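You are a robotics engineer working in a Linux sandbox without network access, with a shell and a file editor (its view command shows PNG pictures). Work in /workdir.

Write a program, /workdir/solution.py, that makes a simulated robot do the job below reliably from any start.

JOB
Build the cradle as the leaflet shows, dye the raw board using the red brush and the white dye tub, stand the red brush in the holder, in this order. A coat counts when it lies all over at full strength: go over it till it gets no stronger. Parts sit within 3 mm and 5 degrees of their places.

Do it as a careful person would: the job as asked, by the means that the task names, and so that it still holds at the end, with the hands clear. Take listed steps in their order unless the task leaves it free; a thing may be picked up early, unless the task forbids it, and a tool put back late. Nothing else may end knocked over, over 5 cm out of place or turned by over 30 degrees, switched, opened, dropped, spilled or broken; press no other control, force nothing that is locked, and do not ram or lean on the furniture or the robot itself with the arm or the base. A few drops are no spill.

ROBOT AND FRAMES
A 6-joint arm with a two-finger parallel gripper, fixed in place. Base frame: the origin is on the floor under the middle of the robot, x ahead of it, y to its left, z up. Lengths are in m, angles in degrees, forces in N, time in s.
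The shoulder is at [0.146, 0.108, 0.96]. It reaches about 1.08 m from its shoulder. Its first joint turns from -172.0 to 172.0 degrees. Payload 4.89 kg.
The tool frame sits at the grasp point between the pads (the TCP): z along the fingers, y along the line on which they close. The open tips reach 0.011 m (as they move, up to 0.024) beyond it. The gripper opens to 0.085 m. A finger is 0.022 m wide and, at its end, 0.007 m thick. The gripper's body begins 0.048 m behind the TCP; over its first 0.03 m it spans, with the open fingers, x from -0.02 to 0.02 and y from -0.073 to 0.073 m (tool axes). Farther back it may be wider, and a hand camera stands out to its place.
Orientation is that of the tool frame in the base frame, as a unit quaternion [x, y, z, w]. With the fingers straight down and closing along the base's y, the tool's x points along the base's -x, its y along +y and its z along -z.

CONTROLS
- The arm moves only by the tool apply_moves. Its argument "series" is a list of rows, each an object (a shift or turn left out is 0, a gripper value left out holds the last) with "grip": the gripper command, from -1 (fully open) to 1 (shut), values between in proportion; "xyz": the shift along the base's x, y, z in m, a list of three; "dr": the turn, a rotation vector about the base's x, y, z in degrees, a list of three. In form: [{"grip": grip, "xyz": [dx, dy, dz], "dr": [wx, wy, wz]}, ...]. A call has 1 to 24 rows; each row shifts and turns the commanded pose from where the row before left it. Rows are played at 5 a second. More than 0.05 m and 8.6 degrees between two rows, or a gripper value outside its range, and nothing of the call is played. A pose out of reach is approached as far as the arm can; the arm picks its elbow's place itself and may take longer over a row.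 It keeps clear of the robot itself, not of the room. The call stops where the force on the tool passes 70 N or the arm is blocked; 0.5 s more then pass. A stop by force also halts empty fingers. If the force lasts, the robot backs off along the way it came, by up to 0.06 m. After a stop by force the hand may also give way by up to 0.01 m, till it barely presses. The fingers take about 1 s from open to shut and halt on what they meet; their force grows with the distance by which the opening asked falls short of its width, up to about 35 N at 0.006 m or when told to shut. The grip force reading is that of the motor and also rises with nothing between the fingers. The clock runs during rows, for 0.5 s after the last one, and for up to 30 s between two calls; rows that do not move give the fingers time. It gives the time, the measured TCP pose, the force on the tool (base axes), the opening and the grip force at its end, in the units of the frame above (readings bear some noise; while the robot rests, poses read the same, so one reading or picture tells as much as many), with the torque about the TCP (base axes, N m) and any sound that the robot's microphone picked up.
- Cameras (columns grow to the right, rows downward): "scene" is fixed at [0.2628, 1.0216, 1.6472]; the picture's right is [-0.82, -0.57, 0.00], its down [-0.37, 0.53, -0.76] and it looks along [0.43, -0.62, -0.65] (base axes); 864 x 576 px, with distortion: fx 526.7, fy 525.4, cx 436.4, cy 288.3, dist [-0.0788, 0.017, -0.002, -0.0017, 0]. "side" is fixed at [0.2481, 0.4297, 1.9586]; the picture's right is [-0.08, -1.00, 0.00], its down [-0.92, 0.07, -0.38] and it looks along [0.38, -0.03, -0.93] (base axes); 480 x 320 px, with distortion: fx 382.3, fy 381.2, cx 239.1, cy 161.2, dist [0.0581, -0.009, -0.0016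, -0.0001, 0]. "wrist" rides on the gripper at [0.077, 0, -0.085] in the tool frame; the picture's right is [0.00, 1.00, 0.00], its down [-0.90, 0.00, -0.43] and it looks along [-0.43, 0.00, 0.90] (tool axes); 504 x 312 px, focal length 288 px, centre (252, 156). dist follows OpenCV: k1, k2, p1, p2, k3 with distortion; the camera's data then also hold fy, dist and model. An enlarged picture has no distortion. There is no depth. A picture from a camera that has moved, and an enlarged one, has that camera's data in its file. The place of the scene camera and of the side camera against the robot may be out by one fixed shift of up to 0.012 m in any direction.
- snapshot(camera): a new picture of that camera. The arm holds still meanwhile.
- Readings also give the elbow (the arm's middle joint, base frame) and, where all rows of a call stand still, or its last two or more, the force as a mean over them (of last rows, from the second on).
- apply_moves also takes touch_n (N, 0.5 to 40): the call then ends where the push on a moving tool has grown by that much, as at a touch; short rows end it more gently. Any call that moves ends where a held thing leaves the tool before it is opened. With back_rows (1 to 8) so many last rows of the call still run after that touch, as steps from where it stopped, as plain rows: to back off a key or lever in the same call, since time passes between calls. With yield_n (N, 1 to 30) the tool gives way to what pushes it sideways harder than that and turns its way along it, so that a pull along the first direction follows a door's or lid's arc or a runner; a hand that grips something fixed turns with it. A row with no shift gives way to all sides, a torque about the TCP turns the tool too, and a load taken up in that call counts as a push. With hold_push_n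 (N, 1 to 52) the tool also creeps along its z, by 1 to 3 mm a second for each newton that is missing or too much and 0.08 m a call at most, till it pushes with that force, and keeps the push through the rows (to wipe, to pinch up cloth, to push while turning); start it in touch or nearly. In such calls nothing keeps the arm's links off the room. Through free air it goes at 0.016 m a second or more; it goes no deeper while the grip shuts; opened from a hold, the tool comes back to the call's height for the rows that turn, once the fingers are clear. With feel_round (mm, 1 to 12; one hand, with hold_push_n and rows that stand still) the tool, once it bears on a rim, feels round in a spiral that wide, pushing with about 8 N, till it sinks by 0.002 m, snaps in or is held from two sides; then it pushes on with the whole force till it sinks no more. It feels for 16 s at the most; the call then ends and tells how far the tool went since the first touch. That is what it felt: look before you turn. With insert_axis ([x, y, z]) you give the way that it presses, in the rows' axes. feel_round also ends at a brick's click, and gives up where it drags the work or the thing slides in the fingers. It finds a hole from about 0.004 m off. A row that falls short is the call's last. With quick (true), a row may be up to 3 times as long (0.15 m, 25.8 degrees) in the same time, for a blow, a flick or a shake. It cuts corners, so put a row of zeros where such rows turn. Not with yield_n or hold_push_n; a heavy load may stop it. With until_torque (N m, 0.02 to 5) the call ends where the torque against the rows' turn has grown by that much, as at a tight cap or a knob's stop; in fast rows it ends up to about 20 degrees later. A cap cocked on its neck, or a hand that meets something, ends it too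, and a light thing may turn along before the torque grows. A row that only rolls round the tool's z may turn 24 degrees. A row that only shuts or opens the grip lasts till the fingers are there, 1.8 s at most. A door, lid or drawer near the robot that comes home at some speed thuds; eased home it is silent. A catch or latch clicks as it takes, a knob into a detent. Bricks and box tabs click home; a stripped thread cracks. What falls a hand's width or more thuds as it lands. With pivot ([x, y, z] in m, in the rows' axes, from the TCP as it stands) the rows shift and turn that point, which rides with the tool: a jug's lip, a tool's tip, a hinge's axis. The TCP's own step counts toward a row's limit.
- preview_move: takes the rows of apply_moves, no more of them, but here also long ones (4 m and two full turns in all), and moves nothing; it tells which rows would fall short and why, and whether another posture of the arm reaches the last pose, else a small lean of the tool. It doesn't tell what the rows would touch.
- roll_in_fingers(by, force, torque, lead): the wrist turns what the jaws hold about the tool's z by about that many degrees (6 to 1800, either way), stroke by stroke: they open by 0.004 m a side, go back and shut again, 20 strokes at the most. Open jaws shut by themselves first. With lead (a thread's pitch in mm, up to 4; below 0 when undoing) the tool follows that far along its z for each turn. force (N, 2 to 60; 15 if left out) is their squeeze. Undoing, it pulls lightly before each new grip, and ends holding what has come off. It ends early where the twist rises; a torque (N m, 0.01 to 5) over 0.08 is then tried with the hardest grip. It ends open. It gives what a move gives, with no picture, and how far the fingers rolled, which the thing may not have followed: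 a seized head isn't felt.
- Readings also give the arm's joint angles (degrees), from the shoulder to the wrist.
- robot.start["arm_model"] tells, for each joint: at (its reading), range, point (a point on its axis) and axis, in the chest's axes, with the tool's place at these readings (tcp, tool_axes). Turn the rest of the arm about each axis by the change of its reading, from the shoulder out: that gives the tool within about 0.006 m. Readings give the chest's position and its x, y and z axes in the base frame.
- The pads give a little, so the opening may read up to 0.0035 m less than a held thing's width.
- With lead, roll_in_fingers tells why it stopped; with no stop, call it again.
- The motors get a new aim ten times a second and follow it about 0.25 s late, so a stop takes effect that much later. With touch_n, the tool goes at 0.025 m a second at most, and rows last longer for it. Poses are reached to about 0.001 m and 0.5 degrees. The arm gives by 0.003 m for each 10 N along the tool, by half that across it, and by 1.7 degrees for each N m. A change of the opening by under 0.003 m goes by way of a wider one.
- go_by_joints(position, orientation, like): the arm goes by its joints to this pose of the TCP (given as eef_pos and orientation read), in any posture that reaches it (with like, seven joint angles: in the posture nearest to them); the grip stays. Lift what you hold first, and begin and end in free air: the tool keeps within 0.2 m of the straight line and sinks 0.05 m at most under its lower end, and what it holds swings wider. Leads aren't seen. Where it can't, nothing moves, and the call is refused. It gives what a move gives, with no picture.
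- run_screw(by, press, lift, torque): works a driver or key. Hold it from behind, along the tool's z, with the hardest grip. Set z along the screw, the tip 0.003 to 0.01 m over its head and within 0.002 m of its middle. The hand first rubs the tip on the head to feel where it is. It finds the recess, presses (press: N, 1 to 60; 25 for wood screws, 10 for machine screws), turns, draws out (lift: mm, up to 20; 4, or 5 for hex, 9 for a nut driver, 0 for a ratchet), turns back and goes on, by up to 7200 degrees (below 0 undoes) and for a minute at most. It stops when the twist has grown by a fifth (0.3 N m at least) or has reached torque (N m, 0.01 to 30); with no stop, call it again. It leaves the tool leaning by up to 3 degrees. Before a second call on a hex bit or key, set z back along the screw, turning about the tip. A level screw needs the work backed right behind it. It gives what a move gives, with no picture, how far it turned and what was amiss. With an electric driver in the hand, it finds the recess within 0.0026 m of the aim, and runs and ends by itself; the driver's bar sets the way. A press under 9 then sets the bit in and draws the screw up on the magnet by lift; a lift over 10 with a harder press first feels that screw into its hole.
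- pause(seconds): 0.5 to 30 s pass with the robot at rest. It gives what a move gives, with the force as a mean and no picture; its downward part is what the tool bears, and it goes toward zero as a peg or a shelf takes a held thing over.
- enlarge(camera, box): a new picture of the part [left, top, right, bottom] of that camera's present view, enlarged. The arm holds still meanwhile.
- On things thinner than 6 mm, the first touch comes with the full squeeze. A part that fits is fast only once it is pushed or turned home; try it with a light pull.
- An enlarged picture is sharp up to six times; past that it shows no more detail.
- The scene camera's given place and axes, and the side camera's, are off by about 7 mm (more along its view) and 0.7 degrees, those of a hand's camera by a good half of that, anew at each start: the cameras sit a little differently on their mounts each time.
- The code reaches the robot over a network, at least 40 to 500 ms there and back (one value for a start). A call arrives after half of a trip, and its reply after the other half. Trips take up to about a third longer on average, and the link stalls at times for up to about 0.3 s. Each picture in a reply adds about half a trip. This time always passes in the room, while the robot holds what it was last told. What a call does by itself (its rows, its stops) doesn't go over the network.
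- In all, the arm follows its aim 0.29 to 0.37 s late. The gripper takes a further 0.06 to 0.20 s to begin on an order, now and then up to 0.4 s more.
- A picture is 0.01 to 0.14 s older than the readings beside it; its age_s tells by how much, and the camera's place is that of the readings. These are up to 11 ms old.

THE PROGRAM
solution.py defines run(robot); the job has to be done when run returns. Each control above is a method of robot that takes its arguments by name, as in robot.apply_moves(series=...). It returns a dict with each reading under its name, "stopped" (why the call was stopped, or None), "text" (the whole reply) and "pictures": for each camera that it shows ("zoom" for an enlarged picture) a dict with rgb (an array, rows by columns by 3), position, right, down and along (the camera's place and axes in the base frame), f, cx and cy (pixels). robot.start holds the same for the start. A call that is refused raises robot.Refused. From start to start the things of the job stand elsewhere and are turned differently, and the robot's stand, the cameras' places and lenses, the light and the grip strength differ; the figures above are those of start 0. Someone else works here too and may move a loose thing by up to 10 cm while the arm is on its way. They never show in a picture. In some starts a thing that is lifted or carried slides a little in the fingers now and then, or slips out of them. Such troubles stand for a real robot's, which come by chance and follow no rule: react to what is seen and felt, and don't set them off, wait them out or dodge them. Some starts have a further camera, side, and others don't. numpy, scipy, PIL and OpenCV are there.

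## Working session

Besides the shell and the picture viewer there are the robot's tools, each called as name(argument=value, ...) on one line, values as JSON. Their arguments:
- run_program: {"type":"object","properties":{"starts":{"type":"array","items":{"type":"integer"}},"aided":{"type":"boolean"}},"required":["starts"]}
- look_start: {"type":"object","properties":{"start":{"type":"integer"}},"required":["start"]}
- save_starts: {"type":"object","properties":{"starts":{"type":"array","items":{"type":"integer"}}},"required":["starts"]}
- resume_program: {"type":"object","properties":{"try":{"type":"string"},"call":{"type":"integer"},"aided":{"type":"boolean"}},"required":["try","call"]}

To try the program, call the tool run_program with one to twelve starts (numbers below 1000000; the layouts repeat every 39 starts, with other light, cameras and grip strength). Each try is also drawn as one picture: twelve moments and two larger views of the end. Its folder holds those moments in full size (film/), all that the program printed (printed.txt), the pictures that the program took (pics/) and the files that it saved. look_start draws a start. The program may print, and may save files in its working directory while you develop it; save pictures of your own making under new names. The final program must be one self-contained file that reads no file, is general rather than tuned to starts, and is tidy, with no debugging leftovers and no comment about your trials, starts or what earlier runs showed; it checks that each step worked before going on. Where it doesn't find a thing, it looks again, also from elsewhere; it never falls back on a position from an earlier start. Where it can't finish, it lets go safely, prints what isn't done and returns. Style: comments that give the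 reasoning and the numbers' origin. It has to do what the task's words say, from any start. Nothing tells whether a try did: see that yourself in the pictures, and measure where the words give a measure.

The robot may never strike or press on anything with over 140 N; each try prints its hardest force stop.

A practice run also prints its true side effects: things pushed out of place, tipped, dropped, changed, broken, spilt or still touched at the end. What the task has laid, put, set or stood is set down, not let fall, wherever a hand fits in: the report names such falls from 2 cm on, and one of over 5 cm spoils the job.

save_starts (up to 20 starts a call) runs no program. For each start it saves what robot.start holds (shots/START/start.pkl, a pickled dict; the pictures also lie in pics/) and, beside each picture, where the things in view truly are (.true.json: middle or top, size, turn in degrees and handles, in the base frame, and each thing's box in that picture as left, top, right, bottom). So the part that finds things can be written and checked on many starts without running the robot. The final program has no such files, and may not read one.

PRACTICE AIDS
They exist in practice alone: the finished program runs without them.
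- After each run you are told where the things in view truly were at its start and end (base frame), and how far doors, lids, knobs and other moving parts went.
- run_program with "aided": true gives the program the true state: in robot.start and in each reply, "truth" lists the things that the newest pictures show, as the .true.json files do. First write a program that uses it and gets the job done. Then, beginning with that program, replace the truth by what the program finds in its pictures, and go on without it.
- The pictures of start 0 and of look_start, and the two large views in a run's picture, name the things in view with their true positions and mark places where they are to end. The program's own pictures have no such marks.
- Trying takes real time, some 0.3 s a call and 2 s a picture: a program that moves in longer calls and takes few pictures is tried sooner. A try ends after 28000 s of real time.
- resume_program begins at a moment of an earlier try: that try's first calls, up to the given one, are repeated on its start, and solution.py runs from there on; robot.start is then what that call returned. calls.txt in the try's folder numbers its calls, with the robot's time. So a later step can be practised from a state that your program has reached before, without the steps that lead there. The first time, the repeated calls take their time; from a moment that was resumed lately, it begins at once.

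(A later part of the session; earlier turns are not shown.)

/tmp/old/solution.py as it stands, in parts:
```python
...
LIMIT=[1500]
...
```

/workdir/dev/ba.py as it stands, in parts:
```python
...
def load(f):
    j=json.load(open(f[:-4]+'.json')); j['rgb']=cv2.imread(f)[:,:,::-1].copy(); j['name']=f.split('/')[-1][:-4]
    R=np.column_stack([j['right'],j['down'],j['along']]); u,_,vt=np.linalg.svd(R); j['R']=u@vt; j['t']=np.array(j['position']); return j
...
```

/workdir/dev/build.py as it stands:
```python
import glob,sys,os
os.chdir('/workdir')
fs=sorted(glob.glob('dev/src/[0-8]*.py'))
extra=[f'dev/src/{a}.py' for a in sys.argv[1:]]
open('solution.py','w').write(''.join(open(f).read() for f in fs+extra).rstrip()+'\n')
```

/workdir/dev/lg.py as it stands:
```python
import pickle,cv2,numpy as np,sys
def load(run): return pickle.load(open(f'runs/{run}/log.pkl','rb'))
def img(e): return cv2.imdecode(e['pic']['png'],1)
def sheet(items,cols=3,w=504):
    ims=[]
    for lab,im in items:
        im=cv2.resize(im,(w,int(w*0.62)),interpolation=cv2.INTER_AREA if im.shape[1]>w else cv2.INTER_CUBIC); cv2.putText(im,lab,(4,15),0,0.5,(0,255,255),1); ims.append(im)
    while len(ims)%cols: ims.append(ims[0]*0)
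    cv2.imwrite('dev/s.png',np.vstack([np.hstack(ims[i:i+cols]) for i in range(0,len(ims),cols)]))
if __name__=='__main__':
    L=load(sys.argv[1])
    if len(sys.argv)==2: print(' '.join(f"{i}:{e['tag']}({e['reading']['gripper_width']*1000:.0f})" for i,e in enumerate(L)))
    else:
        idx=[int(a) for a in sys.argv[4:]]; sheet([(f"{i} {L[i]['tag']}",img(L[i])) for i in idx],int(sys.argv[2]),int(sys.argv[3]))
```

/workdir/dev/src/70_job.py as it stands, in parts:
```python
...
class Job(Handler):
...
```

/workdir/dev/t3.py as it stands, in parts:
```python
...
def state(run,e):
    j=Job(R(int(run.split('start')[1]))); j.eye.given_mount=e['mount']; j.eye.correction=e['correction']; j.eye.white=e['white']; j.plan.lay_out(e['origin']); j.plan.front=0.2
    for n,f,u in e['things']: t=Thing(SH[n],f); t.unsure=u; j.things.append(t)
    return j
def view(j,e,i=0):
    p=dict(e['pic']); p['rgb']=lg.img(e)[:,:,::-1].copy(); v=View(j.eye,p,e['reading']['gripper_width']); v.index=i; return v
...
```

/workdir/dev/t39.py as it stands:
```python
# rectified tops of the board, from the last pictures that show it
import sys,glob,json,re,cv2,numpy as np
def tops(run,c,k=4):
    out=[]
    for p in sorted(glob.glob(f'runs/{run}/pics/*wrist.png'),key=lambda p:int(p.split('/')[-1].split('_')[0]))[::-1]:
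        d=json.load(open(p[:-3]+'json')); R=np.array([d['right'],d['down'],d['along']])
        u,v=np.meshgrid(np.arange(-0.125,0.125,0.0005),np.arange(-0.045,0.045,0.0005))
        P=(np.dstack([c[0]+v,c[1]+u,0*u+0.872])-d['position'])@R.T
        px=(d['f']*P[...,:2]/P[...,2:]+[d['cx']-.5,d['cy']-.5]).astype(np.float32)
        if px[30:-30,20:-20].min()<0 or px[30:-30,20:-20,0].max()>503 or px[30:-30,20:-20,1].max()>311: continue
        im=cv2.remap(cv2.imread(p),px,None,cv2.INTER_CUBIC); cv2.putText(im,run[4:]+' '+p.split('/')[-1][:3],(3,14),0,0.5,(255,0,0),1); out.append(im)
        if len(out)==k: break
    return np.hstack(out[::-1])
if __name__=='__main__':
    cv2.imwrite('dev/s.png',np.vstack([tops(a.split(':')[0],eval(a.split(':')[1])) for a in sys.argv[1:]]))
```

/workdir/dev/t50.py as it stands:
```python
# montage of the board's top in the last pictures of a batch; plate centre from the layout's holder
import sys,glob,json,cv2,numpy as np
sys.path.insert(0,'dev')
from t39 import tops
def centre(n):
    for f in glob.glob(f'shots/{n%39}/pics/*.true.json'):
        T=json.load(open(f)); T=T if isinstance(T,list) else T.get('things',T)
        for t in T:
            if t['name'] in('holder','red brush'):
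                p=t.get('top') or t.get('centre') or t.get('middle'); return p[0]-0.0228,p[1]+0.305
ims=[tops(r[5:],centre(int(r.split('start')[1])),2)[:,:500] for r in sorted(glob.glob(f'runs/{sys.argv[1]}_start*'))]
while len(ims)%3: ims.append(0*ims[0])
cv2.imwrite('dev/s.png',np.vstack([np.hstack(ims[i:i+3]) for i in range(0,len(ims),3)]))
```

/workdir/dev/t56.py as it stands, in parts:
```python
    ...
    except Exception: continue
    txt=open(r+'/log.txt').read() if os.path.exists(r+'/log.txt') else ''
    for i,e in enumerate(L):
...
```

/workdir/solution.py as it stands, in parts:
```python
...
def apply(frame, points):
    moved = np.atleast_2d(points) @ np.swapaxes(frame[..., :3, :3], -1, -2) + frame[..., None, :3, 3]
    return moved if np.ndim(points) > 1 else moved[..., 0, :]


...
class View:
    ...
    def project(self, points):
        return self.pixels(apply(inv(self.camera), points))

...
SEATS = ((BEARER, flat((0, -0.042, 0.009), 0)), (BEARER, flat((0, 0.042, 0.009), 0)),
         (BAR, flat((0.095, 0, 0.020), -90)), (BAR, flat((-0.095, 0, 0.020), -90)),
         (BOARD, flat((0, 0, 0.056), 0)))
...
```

run_program(starts=[1089,1090,1091,1092,1093,1094,1095,1096,1097,1098,1099,1100])

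```text
start 1089: the program ran to its end; ended at 817 s after 417 calls; force stops 0; side effects: none; picture: runs/071_start1089/film.png
truly, at the start (base frame, m): notched bearer middle [0.641, 0.501, 0.812], turned -93.0 degrees; short nail bar middle [0.663, -0.026, 0.818], turned 179.0 degrees; notched bearer middle [0.7, 0.489, 0.812], turned -89.0 degrees; short nail bar middle [0.72, -0.194, 0.818], turned 88.0 degrees; raw board middle [0.657, 0.196, 0.808], turned -92.0 degrees; red brush middle [0.828, -0.115, 0.886], turned -90.0 degrees; white dye tub middle [0.791, -0.009, 0.828], turned 160.0 degrees; holder top [0.828, -0.115, 0.804], turned -90.0 degrees
truly, at the end (base frame, m): notched bearer middle [0.763, 0.19, 0.821], turned -90.0 degrees; short nail bar middle [0.804, 0.286, 0.838], turned -90.0 degrees; notched bearer middle [0.847, 0.19, 0.821], turned -90.0 degrees; short nail bar middle [0.804, 0.095, 0.838], turned -90.0 degrees; raw board middle [0.804, 0.19, 0.864], turned -90.0 degrees; red brush middle [0.828, -0.115, 0.886], turned -90.0 degrees; white dye tub middle [0.791, -0.009, 0.828], turned 160.0 degrees; holder top [0.828, -0.115, 0.804], turned -90.0 degrees
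Done: cradle built, board dyed, brush in its holder.

start 1090: the program ran to its end; ended at 757 s after 407 calls; force stops 0; side effects: none; picture: runs/071_start1090/film.png
truly, at the start (base frame, m): notched bearer middle [0.759, 0.415, 0.812], turned -94.0 degrees; short nail bar middle [0.758, -0.076, 0.818], turned 176.0 degrees; notched bearer middle [0.812, 0.488, 0.812], turned -88.0 degrees; short nail bar middle [0.87, -0.203, 0.818], turned 82.0 degrees; raw board middle [0.764, 0.15, 0.808], turned -81.0 degrees; red brush middle [0.928, -0.115, 0.886], turned -90.0 degrees; white dye tub middle [0.902, -0.029, 0.828], turned -58.0 degrees; holder top [0.928, -0.115, 0.804], turned -90.0 degrees
truly, at the end (base frame, m): notched bearer middle [0.947, 0.19, 0.821], turned -90.0 degrees; short nail bar middle [0.904, 0.285, 0.838], turned -90.0 degrees; notched bearer middle [0.863, 0.19, 0.821], turned -90.0 degrees; short nail bar middle [0.905, 0.095, 0.838], turned -90.0 degrees; raw board middle [0.905, 0.191, 0.864], turned -90.0 degrees; red brush middle [0.928, -0.115, 0.886], turned -90.0 degrees; white dye tub middle [0.902, -0.029, 0.828], turned -58.0 degrees; holder top [0.928, -0.115, 0.804], turned -90.0 degrees
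Done: cradle built, board dyed, brush in its holder.

start 1091: the program ran to its end; ended at 796 s after 438 calls; force stops 0; side effects: none; picture: runs/071_start1091/film.png
truly, at the start (base frame, m): notched bearer middle [0.755, 0.466, 0.812], turned -88.0 degrees; short nail bar middle [0.789, -0.063, 0.818], turned 165.0 degrees; notched bearer middle [0.807, 0.481, 0.812], turned -92.0 degrees; short nail bar middle [0.865, -0.18, 0.818], turned -178.0 degrees; raw board middle [0.763, 0.186, 0.808], turned -91.0 degrees; red brush middle [0.928, -0.115, 0.886], turned -90.0 degrees; white dye tub middle [0.937, -0.018, 0.828], turned -105.0 degrees; holder top [0.928, -0.115, 0.804], turned -90.0 degrees
truly, at the end (base frame, m): notched bearer middle [0.947, 0.19, 0.821], turned -90.0 degrees; short nail bar middle [0.905, 0.285, 0.838], turned -90.0 degrees; notched bearer middle [0.863, 0.19, 0.821], turned -90.0 degrees; short nail bar middle [0.904, 0.094, 0.838], turned -90.0 degrees; raw board middle [0.905, 0.189, 0.864], turned -90.0 degrees; red brush middle [0.928, -0.112, 0.887], turned -89.0 degrees; white dye tub middle [0.937, -0.018, 0.828], turned -105.0 degrees; holder top [0.928, -0.115, 0.804], turned -90.0 degrees
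Setback: the fingers met something on the way down to the bearer
Done: cradle built, board dyed, brush in its holder.

start 1092: the program ran to its end; ended at 785 s after 409 calls; force stops 0; side effects: none; picture: runs/071_start1092/film.png
truly, at the start (base frame, m): notched bearer middle [0.573, 0.597, 0.812], turned 92.0 degrees; short nail bar middle [0.613, 0.009, 0.818], turned 0.0 degrees; notched bearer middle [0.67, 0.578, 0.812], turned -86.0 degrees; short nail bar middle [0.667, 0.042, 0.818], turned 1.0 degrees; raw board middle [0.615, 0.274, 0.808], turned -95.0 degrees; red brush middle [0.778, -0.015, 0.886], turned -90.0 degrees; white dye tub middle [0.777, 0.097, 0.828], turned -91.0 degrees; holder top [0.778, -0.015, 0.804], turned -90.0 degrees
truly, at the end (base frame, m): notched bearer middle [0.797, 0.29, 0.821], turned 90.0 degrees; short nail bar middle [0.754, 0.386, 0.838], turned -90.0 degrees; notched bearer middle [0.713, 0.29, 0.821], turned -90.0 degrees; short nail bar middle [0.756, 0.195, 0.838], turned -90.0 degrees; raw board middle [0.755, 0.29, 0.864], turned -90.0 degrees; red brush middle [0.778, -0.014, 0.886], turned -90.0 degrees; white dye tub middle [0.777, 0.097, 0.828], turned -91.0 degrees; holder top [0.778, -0.015, 0.804], turned -90.0 degrees
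Done: cradle built, board dyed, brush in its holder.

start 1093: the program ran to its end; ended at 828 s after 423 calls; force stops 0; side effects: none; picture: runs/071_start1093/film.png
truly, at the start (base frame, m): notched bearer middle [0.602, 0.503, 0.812], turned -93.0 degrees; short nail bar middle [0.603, -0.07, 0.818], turned 1.0 degrees; notched bearer middle [0.659, 0.484, 0.812], turned -88.0 degrees; short nail bar middle [0.672, -0.036, 0.818], turned 7.0 degrees; raw board middle [0.61, 0.189, 0.808], turned -90.0 degrees; red brush middle [0.778, -0.115, 0.886], turned -90.0 degrees; white dye tub middle [0.777, -0.025, 0.828], turned -75.0 degrees
truly, at the end (base frame, m): notched bearer middle [0.797, 0.19, 0.821], turned -90.0 degrees; short nail bar middle [0.754, 0.285, 0.838], turned -90.0 degrees; notched bearer middle [0.713, 0.19, 0.821], turned -90.0 degrees; short nail bar middle [0.756, 0.095, 0.838], turned -90.0 degrees; raw board middle [0.756, 0.19, 0.864], turned -90.0 degrees; red brush middle [0.779, -0.116, 0.886], turned -90.0 degrees; white dye tub middle [0.777, -0.025, 0.828], turned -75.0 degrees
Done: cradle built, board dyed, brush in its holder.

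start 1094: the program ran to its end; ended at 752 s after 430 calls; force stops 0; side effects: none; picture: runs/071_start1094/film.png
truly, at the start (base frame, m): notched bearer middle [0.71, 0.55, 0.812], turned -89.0 degrees; short nail bar middle [0.705, -0.006, 0.818], turned 163.0 degrees; notched bearer middle [0.768, 0.525, 0.812], turned -85.0 degrees; short nail bar middle [0.789, -0.176, 0.818], turned 107.0 degrees; raw board middle [0.708, 0.244, 0.808], turned -88.0 degrees; red brush middle [0.878, -0.065, 0.886], turned -90.0 degrees; white dye tub middle [0.841, 0.027, 0.828], turned 40.0 degrees; holder top [0.878, -0.065, 0.804], turned -90.0 degrees
truly, at the end (base frame, m): notched bearer middle [0.897, 0.24, 0.821], turned -90.0 degrees; short nail bar middle [0.855, 0.336, 0.838], turned -90.0 degrees; notched bearer middle [0.813, 0.24, 0.821], turned -90.0 degrees; short nail bar middle [0.855, 0.145, 0.838], turned -90.0 degrees; raw board middle [0.855, 0.241, 0.864], turned -90.0 degrees; red brush middle [0.877, -0.064, 0.886], turned -90.0 degrees; white dye tub middle [0.841, 0.027, 0.828], turned 40.0 degrees; holder top [0.878, -0.065, 0.804], turned -90.0 degrees
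Setback: it slipped out of the fingers
Done: cradle built, board dyed, brush in its holder.

start 1095: the program ran to its end; ended at 810 s after 434 calls; force stops 0; side effects: none; picture: runs/071_start1095/film.png
truly, at the start (base frame, m): notched bearer middle [0.593, 0.53, 0.812], turned -96.0 degrees; short nail bar middle [0.619, -0.135, 0.818], turned -6.0 degrees; notched bearer middle [0.664, 0.59, 0.812], turned 87.0 degrees; short nail bar middle [0.706, -0.164, 0.818], turned 172.0 degrees; raw board middle [0.631, 0.241, 0.808], turned -92.0 degrees; red brush middle [0.778, -0.065, 0.886], turned -90.0 degrees; white dye tub middle [0.699, 0.027, 0.828], turned 144.0 degrees; holder top [0.778, -0.065, 0.804], turned -90.0 degrees
truly, at the end (base frame, m): notched bearer middle [0.713, 0.239, 0.821], turned -90.0 degrees; short nail bar middle [0.756, 0.335, 0.838], turned -90.0 degrees; notched bearer middle [0.797, 0.239, 0.821], turned 90.0 degrees; short nail bar middle [0.755, 0.144, 0.838], turned -90.0 degrees; raw board middle [0.755, 0.24, 0.864], turned -90.0 degrees; red brush middle [0.777, -0.065, 0.886], turned -90.0 degrees; white dye tub middle [0.699, 0.027, 0.828], turned 144.0 degrees; holder top [0.778, -0.065, 0.804], turned -90.0 degrees
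Done: cradle built, board dyed, brush in its holder.

start 1096: the program ran to its end; ended at 787 s after 412 calls; force stops 0; side effects: none; picture: runs/071_start1096/film.png
truly, at the start (base frame, m): notched bearer middle [0.761, 0.546, 0.812], turned -93.0 degrees; short nail bar middle [0.78, -0.042, 0.818], turned -54.0 degrees; notched bearer middle [0.827, 0.491, 0.812], turned -90.0 degrees; short nail bar middle [0.897, -0.022, 0.818], turned -169.0 degrees; raw board middle [0.78, 0.221, 0.808], turned -80.0 degrees; red brush middle [0.928, -0.115, 0.886], turned -90.0 degrees; white dye tub middle [0.902, -0.235, 0.828], turned -78.0 degrees; holder top [0.928, -0.115, 0.804], turned -90.0 degrees
truly, at the end (base frame, m): notched bearer middle [0.947, 0.19, 0.821], turned -90.0 degrees; short nail bar middle [0.905, 0.285, 0.838], turned -90.0 degrees; notched bearer middle [0.863, 0.19, 0.821], turned -90.0 degrees; short nail bar middle [0.905, 0.095, 0.838], turned -90.0 degrees; raw board middle [0.906, 0.19, 0.864], turned -90.0 degrees; red brush middle [0.928, -0.114, 0.886], turned -90.0 degrees; white dye tub middle [0.902, -0.235, 0.828], turned -78.0 degrees; holder top [0.928, -0.115, 0.804], turned -90.0 degrees
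Done: cradle built, board dyed, brush in its holder.

start 1097: the program ran to its end; ended at 787 s after 425 calls; force stops 0; side effects: none; picture: runs/071_start1097/film.png
truly, at the start (base frame, m): notched bearer middle [0.699, 0.462, 0.812], turned -95.0 degrees; short nail bar middle [0.731, -0.079, 0.818], turned 178.0 degrees; notched bearer middle [0.759, 0.496, 0.812], turned 94.0 degrees; short nail bar middle [0.812, -0.266, 0.818], turned 70.0 degrees; raw board middle [0.723, 0.136, 0.808], turned -97.0 degrees; red brush middle [0.878, -0.165, 0.886], turned -90.0 degrees; white dye tub middle [0.866, -0.068, 0.828], turned 91.0 degrees; holder top [0.878, -0.165, 0.804], turned -90.0 degrees
truly, at the end (base frame, m): notched bearer middle [0.897, 0.14, 0.821], turned -90.0 degrees; short nail bar middle [0.855, 0.235, 0.838], turned -90.0 degrees; notched bearer middle [0.813, 0.14, 0.821], turned 90.0 degrees; short nail bar middle [0.855, 0.045, 0.838], turned -90.0 degrees; raw board middle [0.855, 0.14, 0.864], turned -90.0 degrees; red brush middle [0.877, -0.165, 0.886], turned -90.0 degrees; white dye tub middle [0.866, -0.068, 0.828], turned 91.0 degrees; holder top [0.878, -0.165, 0.804], turned -90.0 degrees
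Done: cradle built, board dyed, brush in its holder.

start 1098: the program ran to its end; ended at 1391 s after 632 calls; force stops 0; side effects: none; picture: runs/071_start1098/film.png
truly, at the start (base frame, m): notched bearer middle [0.602, 0.459, 0.812], turned -88.0 degrees; short nail bar middle [0.766, -0.074, 0.818], turned -7.0 degrees; notched bearer middle [0.657, 0.448, 0.812], turned -91.0 degrees; short nail bar middle [0.627, -0.128, 0.818], turned 78.0 degrees; raw board middle [0.612, 0.165, 0.808], turned 84.0 degrees; red brush middle [0.778, -0.165, 0.886], turned -90.0 degrees; white dye tub middle [0.789, -0.271, 0.828], turned 77.0 degrees; holder top [0.778, -0.165, 0.804], turned -90.0 degrees
truly, at the end (base frame, m): notched bearer middle [0.797, 0.14, 0.821], turned -90.0 degrees; short nail bar middle [0.755, 0.236, 0.838], turned -90.0 degrees; notched bearer middle [0.713, 0.14, 0.821], turned -90.0 degrees; short nail bar middle [0.755, 0.045, 0.838], turned -90.0 degrees; raw board middle [0.755, 0.14, 0.864], turned 90.0 degrees; red brush middle [0.778, -0.166, 0.886], turned -90.0 degrees; white dye tub middle [0.789, -0.271, 0.828], turned 77.0 degrees; holder top [0.778, -0.165, 0.804], turned -90.0 degrees
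Setback: it slipped out of the fingers
Setback: it slipped out of the fingers
Setback: it slipped out of the fingers
Setback: the nail bar is not where it was
Setback: it slipped out of the fingers
Done: cradle built, board dyed, brush in its holder.

start 1099: the program ran to its end; ended at 741 s after 407 calls; force stops 0; side effects: none; picture: runs/071_start1099/film.png
truly, at the start (base frame, m): notched bearer middle [0.736, 0.455, 0.812], turned -92.0 degrees; short nail bar middle [0.749, -0.088, 0.818], turned 4.0 degrees; notched bearer middle [0.813, 0.525, 0.812], turned -90.0 degrees; short nail bar middle [0.826, -0.123, 0.818], turned 157.0 degrees; raw board middle [0.77, 0.171, 0.808], turned -86.0 degrees; red brush middle [0.928, -0.115, 0.886], turned -90.0 degrees; white dye tub middle [0.945, -0.025, 0.828], turned -80.0 degrees; holder top [0.928, -0.115, 0.804], turned -90.0 degrees
truly, at the end (base frame, m): notched bearer middle [0.863, 0.19, 0.821], turned -90.0 degrees; short nail bar middle [0.905, 0.285, 0.838], turned -90.0 degrees; notched bearer middle [0.947, 0.19, 0.821], turned -90.0 degrees; short nail bar middle [0.905, 0.095, 0.838], turned -90.0 degrees; raw board middle [0.906, 0.19, 0.864], turned -90.0 degrees; red brush middle [0.927, -0.115, 0.886], turned -89.0 degrees; white dye tub middle [0.945, -0.025, 0.828], turned -80.0 degrees; holder top [0.928, -0.115, 0.804], turned -90.0 degrees
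Done: cradle built, board dyed, brush in its holder.

start 1100: the program ran to its end; ended at 781 s after 421 calls; force stops 0; side effects: none; picture: runs/071_start1100/film.png
truly, at the start (base frame, m): notched bearer middle [0.647, 0.383, 0.812], turned -92.0 degrees; short nail bar middle [0.694, -0.258, 0.818], turned 6.0 degrees; notched bearer middle [0.709, 0.481, 0.812], turned -95.0 degrees; short nail bar middle [0.682, -0.099, 0.818], turned 17.0 degrees; raw board middle [0.67, 0.124, 0.808], turned 93.0 degrees; red brush middle [0.828, -0.165, 0.886], turned -90.0 degrees; white dye tub middle [0.835, -0.065, 0.828], turned 82.0 degrees; holder top [0.828, -0.165, 0.804], turned -90.0 degrees
truly, at the end (base frame, m): notched bearer middle [0.763, 0.14, 0.821], turned -90.0 degrees; short nail bar middle [0.806, 0.236, 0.838], turned -90.0 degrees; notched bearer middle [0.847, 0.14, 0.821], turned -90.0 degrees; short nail bar middle [0.806, 0.045, 0.838], turned -90.0 degrees; raw board middle [0.804, 0.141, 0.864], turned 90.0 degrees; red brush middle [0.827, -0.165, 0.886], turned -90.0 degrees; white dye tub middle [0.835, -0.065, 0.828], turned 82.0 degrees; holder top [0.828, -0.165, 0.804], turned -90.0 degrees
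Setback: the nail bar is not where it was
Done: cradle built, board dyed, brush in its holder.
```

```bash
cd /workdir && python3 dev/t50.py 071 && python3 -c "
import cv2; im=cv2.imread('dev/s.png'); cv2.imwrite('dev/s.png',cv2.resize(im,None,fx=0.7,fy=0.7,interpolation=cv2.INTER_AREA))"; cat runs/067_*/printed.txt runs/068_*/printed.txt runs/071_*/printed.txt | sort | uniq -c; grep -l slipped runs/067_*/printed.txt runs/068_*/printed.txt runs/071_*/printed.txt | wc -l
```

```text
     36 Done: cradle built, board dyed, brush in its holder.
      1 Setback: could not make out how the bearer sits in the fingers
     16 Setback: it slipped out of the fingers
      1 Setback: the bearer is not where it was
      7 Setback: the bearer lies otherwise than was planned for
      1 Setback: the board would not go into its place
      2 Setback: the fingers met something on the way down to the bearer
      3 Setback: the nail bar is not where it was
9
```

View /workdir/dev/s.png

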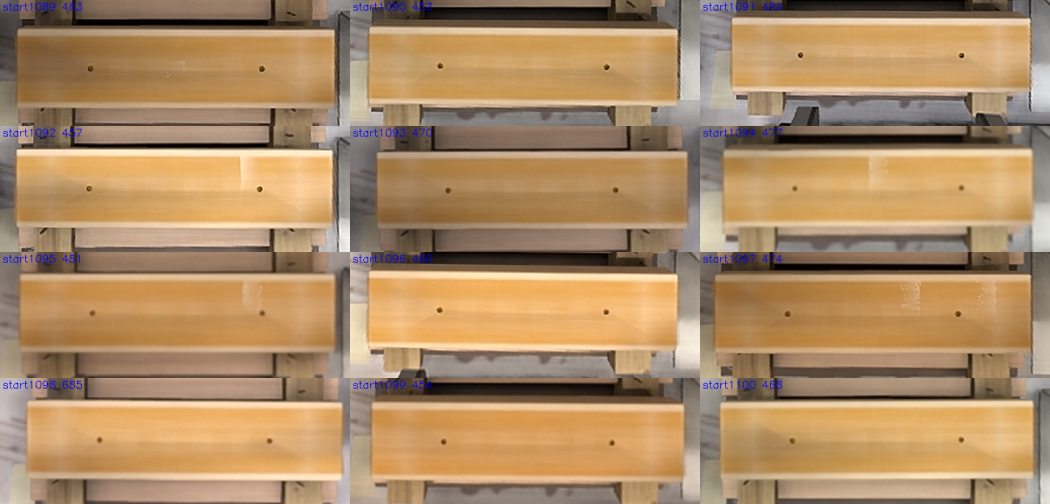

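```bash
cd /workdir && cat dev/src/99_state.py dev/src/94_lane.py | cut -c1-220; tail -3 runs/071_start1092/calls.txt | cut -c1-150; tail -2 runs/071_start1097/calls.txt | cut -c1-150
```

```text
_S={'things': [('plate', [[0.0009461660929901981, -0.9999995523847621, 0.0, 0.8551699728820378], [0.9999995523847622, 0.0009461660929902003, 0.0, 0.188920275502151], [0.0, 0.0, 1.0000000000000002, 0.7994782812358864], [0
_SH={s.name:s for s in (PLATE,LEAFLET,HOLDER,BRUSH,TUB,BOARD,BEARER,BAR)}
def _eye_init(self,robot,arm):
    self.robot,self.arm=robot,arm; self.given_mount=np.array(_S['mount']); self.correction=np.array(_S['correction']); self.white=np.array(_S['white'],np.float32); self.random=np.random.default_rng(0)
Eye.__init__=_eye_init
def _survey(self):
    self.plan.lay_out(np.array(_S['origin'])); self.plan.front=0.2; LIMIT[0]=self.arm.reading['clock']+700
    for n,f,u in _S['things']:
        t=Thing(_SH[n],np.array(f)); t.unsure=u; self.things.append(t)
    self.coated=True
Scout.survey=_survey
_dye=Job.dye
def _dye2(self):
    _dye(self)
    if self.coated and not getattr(self,'extra',0):
        self.extra=1; b=self.occupant(*SEATS[-1])
        self.dip(); self.paint(b,0); self.measure_coat(b)
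        self.dip(); self.paint(b,0.021); self.paint(b,-0.021); self.measure_coat(b)
Job.dye=_dye2
407 780.6 s apply_moves
408 780.8 s snapshot
409 785.0 s apply_moves
424 782.6 s snapshot
425 787.3 s apply_moves
```

```bash
cd /workdir && cat > dev/src/94_more.py <<'EOF'
# test: three more rounds than needed
_dye=Job.dye
def _dye5(self):
    _dye(self); self.coated=len(self.shades)>5
Job.dye=_dye5
LIMIT[0]=3000
EOF
python3 dev/build.py 90_dev 94_more
```

```text
(no output)
```

run_program(starts=[1065,1078,1092,1094,1095,1097], aided=true)

```text
start 1065: the program ran to its end; ended at 1441 s after 644 calls; force stops 0; side effects: none; picture: runs/072_start1065/film.png
truly, at the start (base frame, m): notched bearer middle [0.754, 0.478, 0.812], turned -97.0 degrees; short nail bar middle [0.747, -0.188, 0.818], turned 10.0 degrees; notched bearer middle [0.815, 0.481, 0.812], turned -87.0 degrees; short nail bar middle [0.846, -0.145, 0.818], turned -142.0 degrees; raw board middle [0.78, 0.075, 0.808], turned -69.0 degrees; red brush middle [0.928, -0.115, 0.886], turned -90.0 degrees; white dye tub middle [0.768, 0.265, 0.828], turned 169.0 degrees; holder top [0.928, -0.115, 0.804], turned -90.0 degrees
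truly, at the end (base frame, m): notched bearer middle [0.947, 0.19, 0.821], turned -90.0 degrees; short nail bar middle [0.905, 0.094, 0.838], turned -90.0 degrees; notched bearer middle [0.863, 0.19, 0.821], turned -90.0 degrees; short nail bar middle [0.905, 0.285, 0.838], turned -90.0 degrees; raw board middle [0.905, 0.189, 0.864], turned -90.0 degrees; red brush middle [0.927, -0.115, 0.886], turned -90.0 degrees; white dye tub middle [0.768, 0.265, 0.828], turned 169.0 degrees; holder top [0.928, -0.115, 0.804], turned -90.0 degrees
Done: cradle built, board dyed, brush in its holder. | setbacks 1

start 1078: the program ran to its end; ended at 1291 s after 596 calls; force stops 0; side effects: none; picture: runs/072_start1078/film.png
truly, at the start (base frame, m): notched bearer middle [0.606, 0.583, 0.812], turned -89.0 degrees; short nail bar middle [0.596, 0.094, 0.818], turned 3.0 degrees; notched bearer middle [0.666, 0.565, 0.812], turned -87.0 degrees; short nail bar middle [0.658, 0.09, 0.818], turned -171.0 degrees; raw board middle [0.62, 0.298, 0.808], turned -84.0 degrees; red brush middle [0.778, -0.015, 0.886], turned -90.0 degrees; white dye tub middle [0.778, 0.085, 0.828], turned -158.0 degrees; holder top [0.778, -0.015, 0.804], turned -90.0 degrees
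truly, at the end (base frame, m): notched bearer middle [0.797, 0.29, 0.821], turned -90.0 degrees; short nail bar middle [0.755, 0.385, 0.838], turned -90.0 degrees; notched bearer middle [0.713, 0.29, 0.821], turned -90.0 degrees; short nail bar middle [0.755, 0.195, 0.838], turned -90.0 degrees; raw board middle [0.755, 0.29, 0.864], turned -90.0 degrees; red brush middle [0.779, -0.016, 0.886], turned -89.0 degrees; white dye tub middle [0.778, 0.085, 0.828], turned -158.0 degrees; holder top [0.778, -0.015, 0.804], turned -90.0 degrees
Done: cradle built, board dyed, brush in its holder. | setbacks 0

start 1092: the program ran to its end; ended at 1448 s after 782 calls; force stops 0; side effects: none; picture: runs/072_start1092/film.png
truly, at the start (base frame, m): notched bearer middle [0.573, 0.597, 0.812], turned 92.0 degrees; short nail bar middle [0.613, 0.009, 0.818], turned 0.0 degrees; notched bearer middle [0.67, 0.578, 0.812], turned -86.0 degrees; short nail bar middle [0.667, 0.042, 0.818], turned 1.0 degrees; raw board middle [0.615, 0.274, 0.808], turned -95.0 degrees; red brush middle [0.778, -0.015, 0.886], turned -90.0 degrees; white dye tub middle [0.777, 0.097, 0.828], turned -91.0 degrees; holder top [0.778, -0.015, 0.804], turned -90.0 degrees
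truly, at the end (base frame, m): notched bearer middle [0.797, 0.29, 0.821], turned 90.0 degrees; short nail bar middle [0.755, 0.385, 0.838], turned -90.0 degrees; notched bearer middle [0.713, 0.29, 0.821], turned 90.0 degrees; short nail bar middle [0.755, 0.195, 0.838], turned -90.0 degrees; raw board middle [0.755, 0.29, 0.864], turned -90.0 degrees; red brush middle [0.778, -0.018, 0.887], turned -90.0 degrees; white dye tub middle [0.777, 0.097, 0.828], turned -91.0 degrees; holder top [0.778, -0.015, 0.804], turned -90.0 degrees
Done: cradle built, board dyed, brush in its holder. | setbacks 1

start 1094: the program ran to its end; ended at 1165 s after 656 calls; force stops 0; side effects: none; picture: runs/072_start1094/film.png
truly, at the start (base frame, m): notched bearer middle [0.71, 0.55, 0.812], turned -89.0 degrees; short nail bar middle [0.705, -0.006, 0.818], turned 163.0 degrees; notched bearer middle [0.768, 0.525, 0.812], turned -85.0 degrees; short nail bar middle [0.789, -0.176, 0.818], turned 107.0 degrees; raw board middle [0.708, 0.244, 0.808], turned -88.0 degrees; red brush middle [0.878, -0.065, 0.886], turned -90.0 degrees; white dye tub middle [0.841, 0.027, 0.828], turned 40.0 degrees; holder top [0.878, -0.065, 0.804], turned -90.0 degrees
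truly, at the end (base frame, m): notched bearer middle [0.897, 0.24, 0.821], turned -90.0 degrees; short nail bar middle [0.854, 0.335, 0.838], turned -90.0 degrees; notched bearer middle [0.813, 0.24, 0.821], turned -90.0 degrees; short nail bar middle [0.855, 0.145, 0.838], turned -90.0 degrees; raw board middle [0.855, 0.24, 0.864], turned -90.0 degrees; red brush middle [0.877, -0.064, 0.886], turned -90.0 degrees; white dye tub middle [0.841, 0.027, 0.828], turned 40.0 degrees; holder top [0.878, -0.065, 0.804], turned -90.0 degrees
Done: cradle built, board dyed, brush in its holder. | setbacks 1

start 1095: the program ran to its end; ended at 1221 s after 635 calls; force stops 0; side effects: none; picture: runs/072_start1095/film.png
truly, at the start (base frame, m): notched bearer middle [0.593, 0.53, 0.812], turned -96.0 degrees; short nail bar middle [0.619, -0.135, 0.818], turned -6.0 degrees; notched bearer middle [0.664, 0.59, 0.812], turned 87.0 degrees; short nail bar middle [0.706, -0.164, 0.818], turned 172.0 degrees; raw board middle [0.631, 0.241, 0.808], turned -92.0 degrees; red brush middle [0.778, -0.065, 0.886], turned -90.0 degrees; white dye tub middle [0.699, 0.027, 0.828], turned 144.0 degrees; holder top [0.778, -0.065, 0.804], turned -90.0 degrees
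truly, at the end (base frame, m): notched bearer middle [0.713, 0.24, 0.821], turned -90.0 degrees; short nail bar middle [0.756, 0.335, 0.838], turned -90.0 degrees; notched bearer middle [0.797, 0.239, 0.821], turned 90.0 degrees; short nail bar middle [0.755, 0.144, 0.838], turned -90.0 degrees; raw board middle [0.754, 0.24, 0.864], turned -90.0 degrees; red brush middle [0.777, -0.065, 0.886], turned -89.0 degrees; white dye tub middle [0.699, 0.027, 0.828], turned 144.0 degrees; holder top [0.778, -0.065, 0.804], turned -90.0 degrees
Done: cradle built, board dyed, brush in its holder. | setbacks 0

start 1097: the program ran to its end; ended at 1304 s after 680 calls; force stops 0; side effects: none; picture: runs/072_start1097/film.png
truly, at the start (base frame, m): notched bearer middle [0.699, 0.462, 0.812], turned -95.0 degrees; short nail bar middle [0.731, -0.079, 0.818], turned 178.0 degrees; notched bearer middle [0.759, 0.496, 0.812], turned 94.0 degrees; short nail bar middle [0.812, -0.266, 0.818], turned 70.0 degrees; raw board middle [0.723, 0.136, 0.808], turned -97.0 degrees; red brush middle [0.878, -0.165, 0.886], turned -90.0 degrees; white dye tub middle [0.866, -0.068, 0.828], turned 91.0 degrees; holder top [0.878, -0.165, 0.804], turned -90.0 degrees
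truly, at the end (base frame, m): notched bearer middle [0.897, 0.14, 0.821], turned -90.0 degrees; short nail bar middle [0.855, 0.236, 0.838], turned -90.0 degrees; notched bearer middle [0.813, 0.14, 0.821], turned 90.0 degrees; short nail bar middle [0.855, 0.045, 0.838], turned -90.0 degrees; raw board middle [0.855, 0.14, 0.864], turned -90.0 degrees; red brush middle [0.879, -0.165, 0.886], turned -91.0 degrees; white dye tub middle [0.866, -0.068, 0.828], turned 91.0 degrees; holder top [0.878, -0.165, 0.804], turned -90.0 degrees
Done: cradle built, board dyed, brush in its holder. | setbacks 2
```

```bash
cd /workdir && cat > dev/t58.py <<'EOF'
import sys,glob,re; sys.path[:0]=['.','dev']
from t3 import *
rows=[]
for r in sorted(glob.glob('runs/072_start*')):
    run=r[5:]; L=lg.load(run); txt=open(r+'/log.txt').read(); C=re.findall(r'coat #(\d+) (.*)',txt); ims=[]
    A=np.array([eval(c[1]) for c in C[1:]]); print(run,'round1 min',A[0].min(),'gain 1->2',(A[1]-A[0]).max(),'2->5',(A[-1]-A[1]).max())
    for k in (1,2,5):
        e=L[int(C[k][0])]; j=state(run,e); v=view(j,e); b=j.plan.origin@SEATS[-1][1]
        u,w=np.meshgrid(np.arange(-0.12,0.12,0.0006),np.arange(0.033,-0.033,-0.0006))
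        px=v.project(apply(b,np.dstack([u,w,0*u+0.016]).reshape(-1,3))).reshape(*u.shape,2).astype(np.float32)
        im=cv2.remap(lg.img(e),px,None,cv2.INTER_CUBIC); cv2.putText(im,f'{run[-4:]} round {k}',(3,12),0,0.4,(255,0,0),1); ims.append(im)
    rows.append(np.hstack(ims))
cv2.imwrite('dev/s.png',np.vstack(rows))
EOF
python3 dev/t58.py; cp dev/solution_067.py solution.py
```

```text
072_start1065 round1 min 29 gain 1->2 1 2->5 1
072_start1078 round1 min 28 gain 1->2 1 2->5 1
072_start1092 round1 min 28 gain 1->2 1 2->5 1
072_start1094 round1 min 27 gain 1->2 1 2->5 1
072_start1095 round1 min 29 gain 1->2 0 2->5 1
072_start1097 round1 min 25 gain 1->2 1 2->5 0
```

View /workdir/dev/s.png

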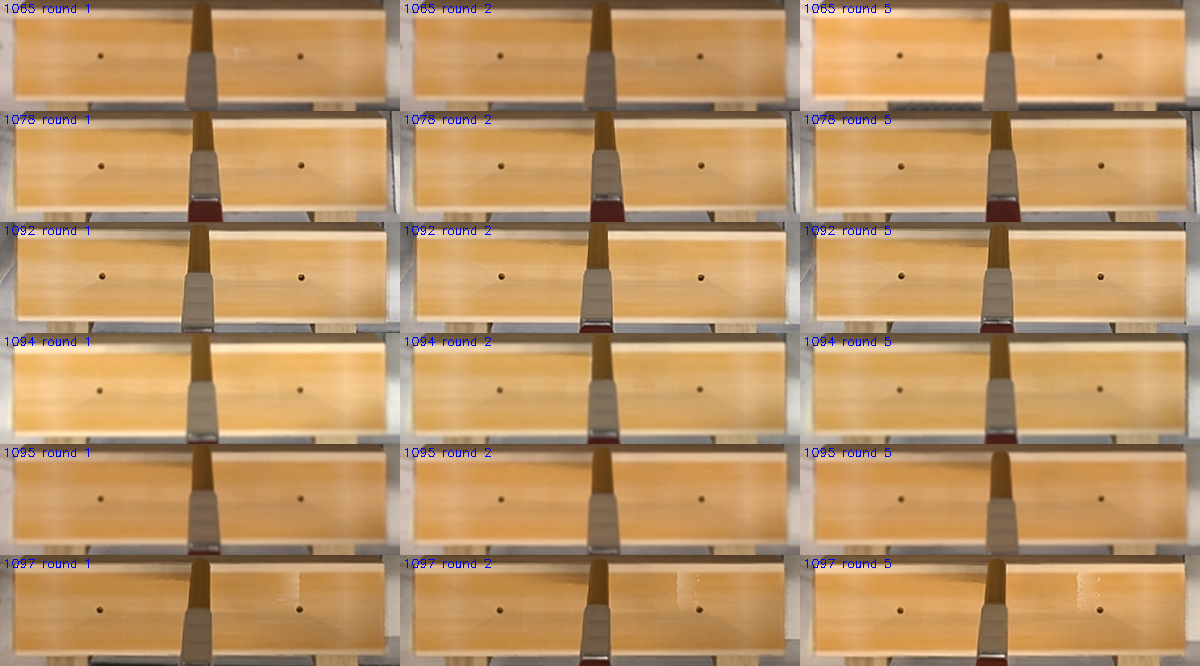

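```bash
cd /workdir && cmp solution.py dev/solution_067.py && echo final file in place
```

```text
final file in place
```

run_program(starts=[1101,1102,1103])

```text
start 1101: the program ran to its end; ended at 732 s after 415 calls; force stops 0; side effects: none; picture: runs/073_start1101/film.png
truly, at the start (base frame, m): notched bearer middle [0.66, 0.572, 0.812], turned -91.0 degrees; short nail bar middle [0.653, -0.024, 0.818], turned 177.0 degrees; notched bearer middle [0.709, 0.555, 0.812], turned -89.0 degrees; short nail bar middle [0.731, 0.023, 0.818], turned -14.0 degrees; raw board middle [0.646, 0.216, 0.808], turned -90.0 degrees; red brush middle [0.828, -0.065, 0.886], turned -90.0 degrees; white dye tub middle [0.841, 0.051, 0.828], turned -77.0 degrees; holder top [0.828, -0.065, 0.804], turned -90.0 degrees
truly, at the end (base frame, m): notched bearer middle [0.847, 0.24, 0.821], turned -90.0 degrees; short nail bar middle [0.805, 0.335, 0.838], turned -90.0 degrees; notched bearer middle [0.763, 0.24, 0.821], turned -90.0 degrees; short nail bar middle [0.806, 0.145, 0.838], turned -90.0 degrees; raw board middle [0.805, 0.24, 0.864], turned -90.0 degrees; red brush middle [0.827, -0.065, 0.886], turned -90.0 degrees; white dye tub middle [0.841, 0.051, 0.828], turned -77.0 degrees; holder top [0.828, -0.065, 0.804], turned -90.0 degrees
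Done: cradle built, board dyed, brush in its holder.

start 1102: the program ran to its end; ended at 990 s after 574 calls; force stops 0; side effects: none; picture: runs/073_start1102/film.png
truly, at the start (base frame, m): notched bearer middle [0.693, 0.364, 0.812], turned -96.0 degrees; short nail bar middle [0.733, -0.15, 0.818], turned -5.0 degrees; notched bearer middle [0.757, 0.459, 0.812], turned -86.0 degrees; short nail bar middle [0.794, -0.286, 0.818], turned 176.0 degrees; raw board middle [0.729, 0.104, 0.808], turned -91.0 degrees; red brush middle [0.878, -0.165, 0.886], turned -90.0 degrees; white dye tub middle [0.881, -0.058, 0.828], turned -77.0 degrees; holder top [0.878, -0.165, 0.804], turned -90.0 degrees
truly, at the end (base frame, m): notched bearer middle [0.897, 0.139, 0.821], turned -90.0 degrees; short nail bar middle [0.855, 0.235, 0.838], turned -90.0 degrees; notched bearer middle [0.813, 0.14, 0.821], turned -90.0 degrees; short nail bar middle [0.855, 0.044, 0.838], turned -90.0 degrees; raw board middle [0.855, 0.139, 0.864], turned 90.0 degrees; red brush middle [0.877, -0.161, 0.886], turned -90.0 degrees; white dye tub middle [0.881, -0.058, 0.828], turned -77.0 degrees; holder top [0.878, -0.165, 0.804], turned -90.0 degrees
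Setback: the board would not go into its place
Done: cradle built, board dyed, brush in its holder.

start 1103: the program ran to its end; ended at 947 s after 424 calls; force stops 0; side effects: none; picture: runs/073_start1103/film.png
truly, at the start (base frame, m): notched bearer middle [0.706, 0.603, 0.812], turned -92.0 degrees; short nail bar middle [0.833, -0.112, 0.818], turned 47.0 degrees; notched bearer middle [0.776, 0.616, 0.812], turned -85.0 degrees; short nail bar middle [0.747, 0.05, 0.818], turned -62.0 degrees; raw board middle [0.716, 0.276, 0.808], turned -91.0 degrees; red brush middle [0.878, -0.015, 0.886], turned -90.0 degrees; white dye tub middle [0.894, 0.086, 0.828], turned -93.0 degrees; holder top [0.878, -0.015, 0.804], turned -90.0 degrees
truly, at the end (base frame, m): notched bearer middle [0.897, 0.29, 0.821], turned -90.0 degrees; short nail bar middle [0.855, 0.195, 0.838], turned -90.0 degrees; notched bearer middle [0.813, 0.29, 0.821], turned -90.0 degrees; short nail bar middle [0.855, 0.386, 0.838], turned -90.0 degrees; raw board middle [0.855, 0.291, 0.864], turned -90.0 degrees; red brush middle [0.878, -0.019, 0.887], turned -90.0 degrees; white dye tub middle [0.894, 0.086, 0.828], turned -93.0 degrees; holder top [0.878, -0.015, 0.804], turned -90.0 degrees
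Setback: the nail bar is not where it was
Done: cradle built, board dyed, brush in its holder.
```

```bash
cd /workdir && python3 dev/t50.py 073; cat runs/0{67,68,71,73}_*/printed.txt | sort | uniq -c; grep -l slipped runs/0{67,68,71,73}_*/printed.txt | wc -l; cmp solution.py dev/solution_067.py && echo same
```

```text
     39 Done: cradle built, board dyed, brush in its holder.
      1 Setback: could not make out how the bearer sits in the fingers
     16 Setback: it slipped out of the fingers
      1 Setback: the bearer is not where it was
      7 Setback: the bearer lies otherwise than was planned for
      2 Setback: the board would not go into its place
      2 Setback: the fingers met something on the way down to the bearer
      4 Setback: the nail bar is not where it was
9
same
```

View /workdir/dev/s.png

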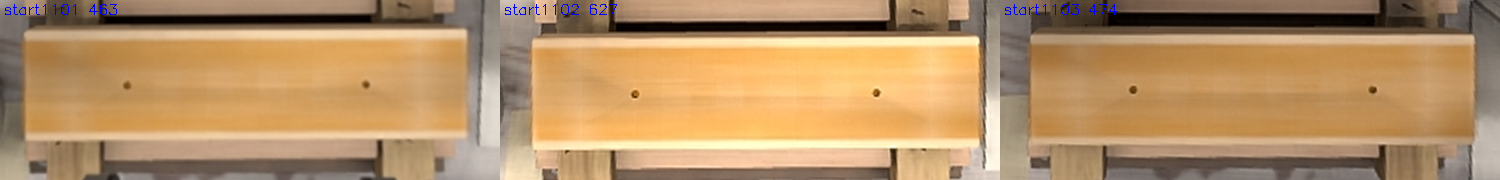

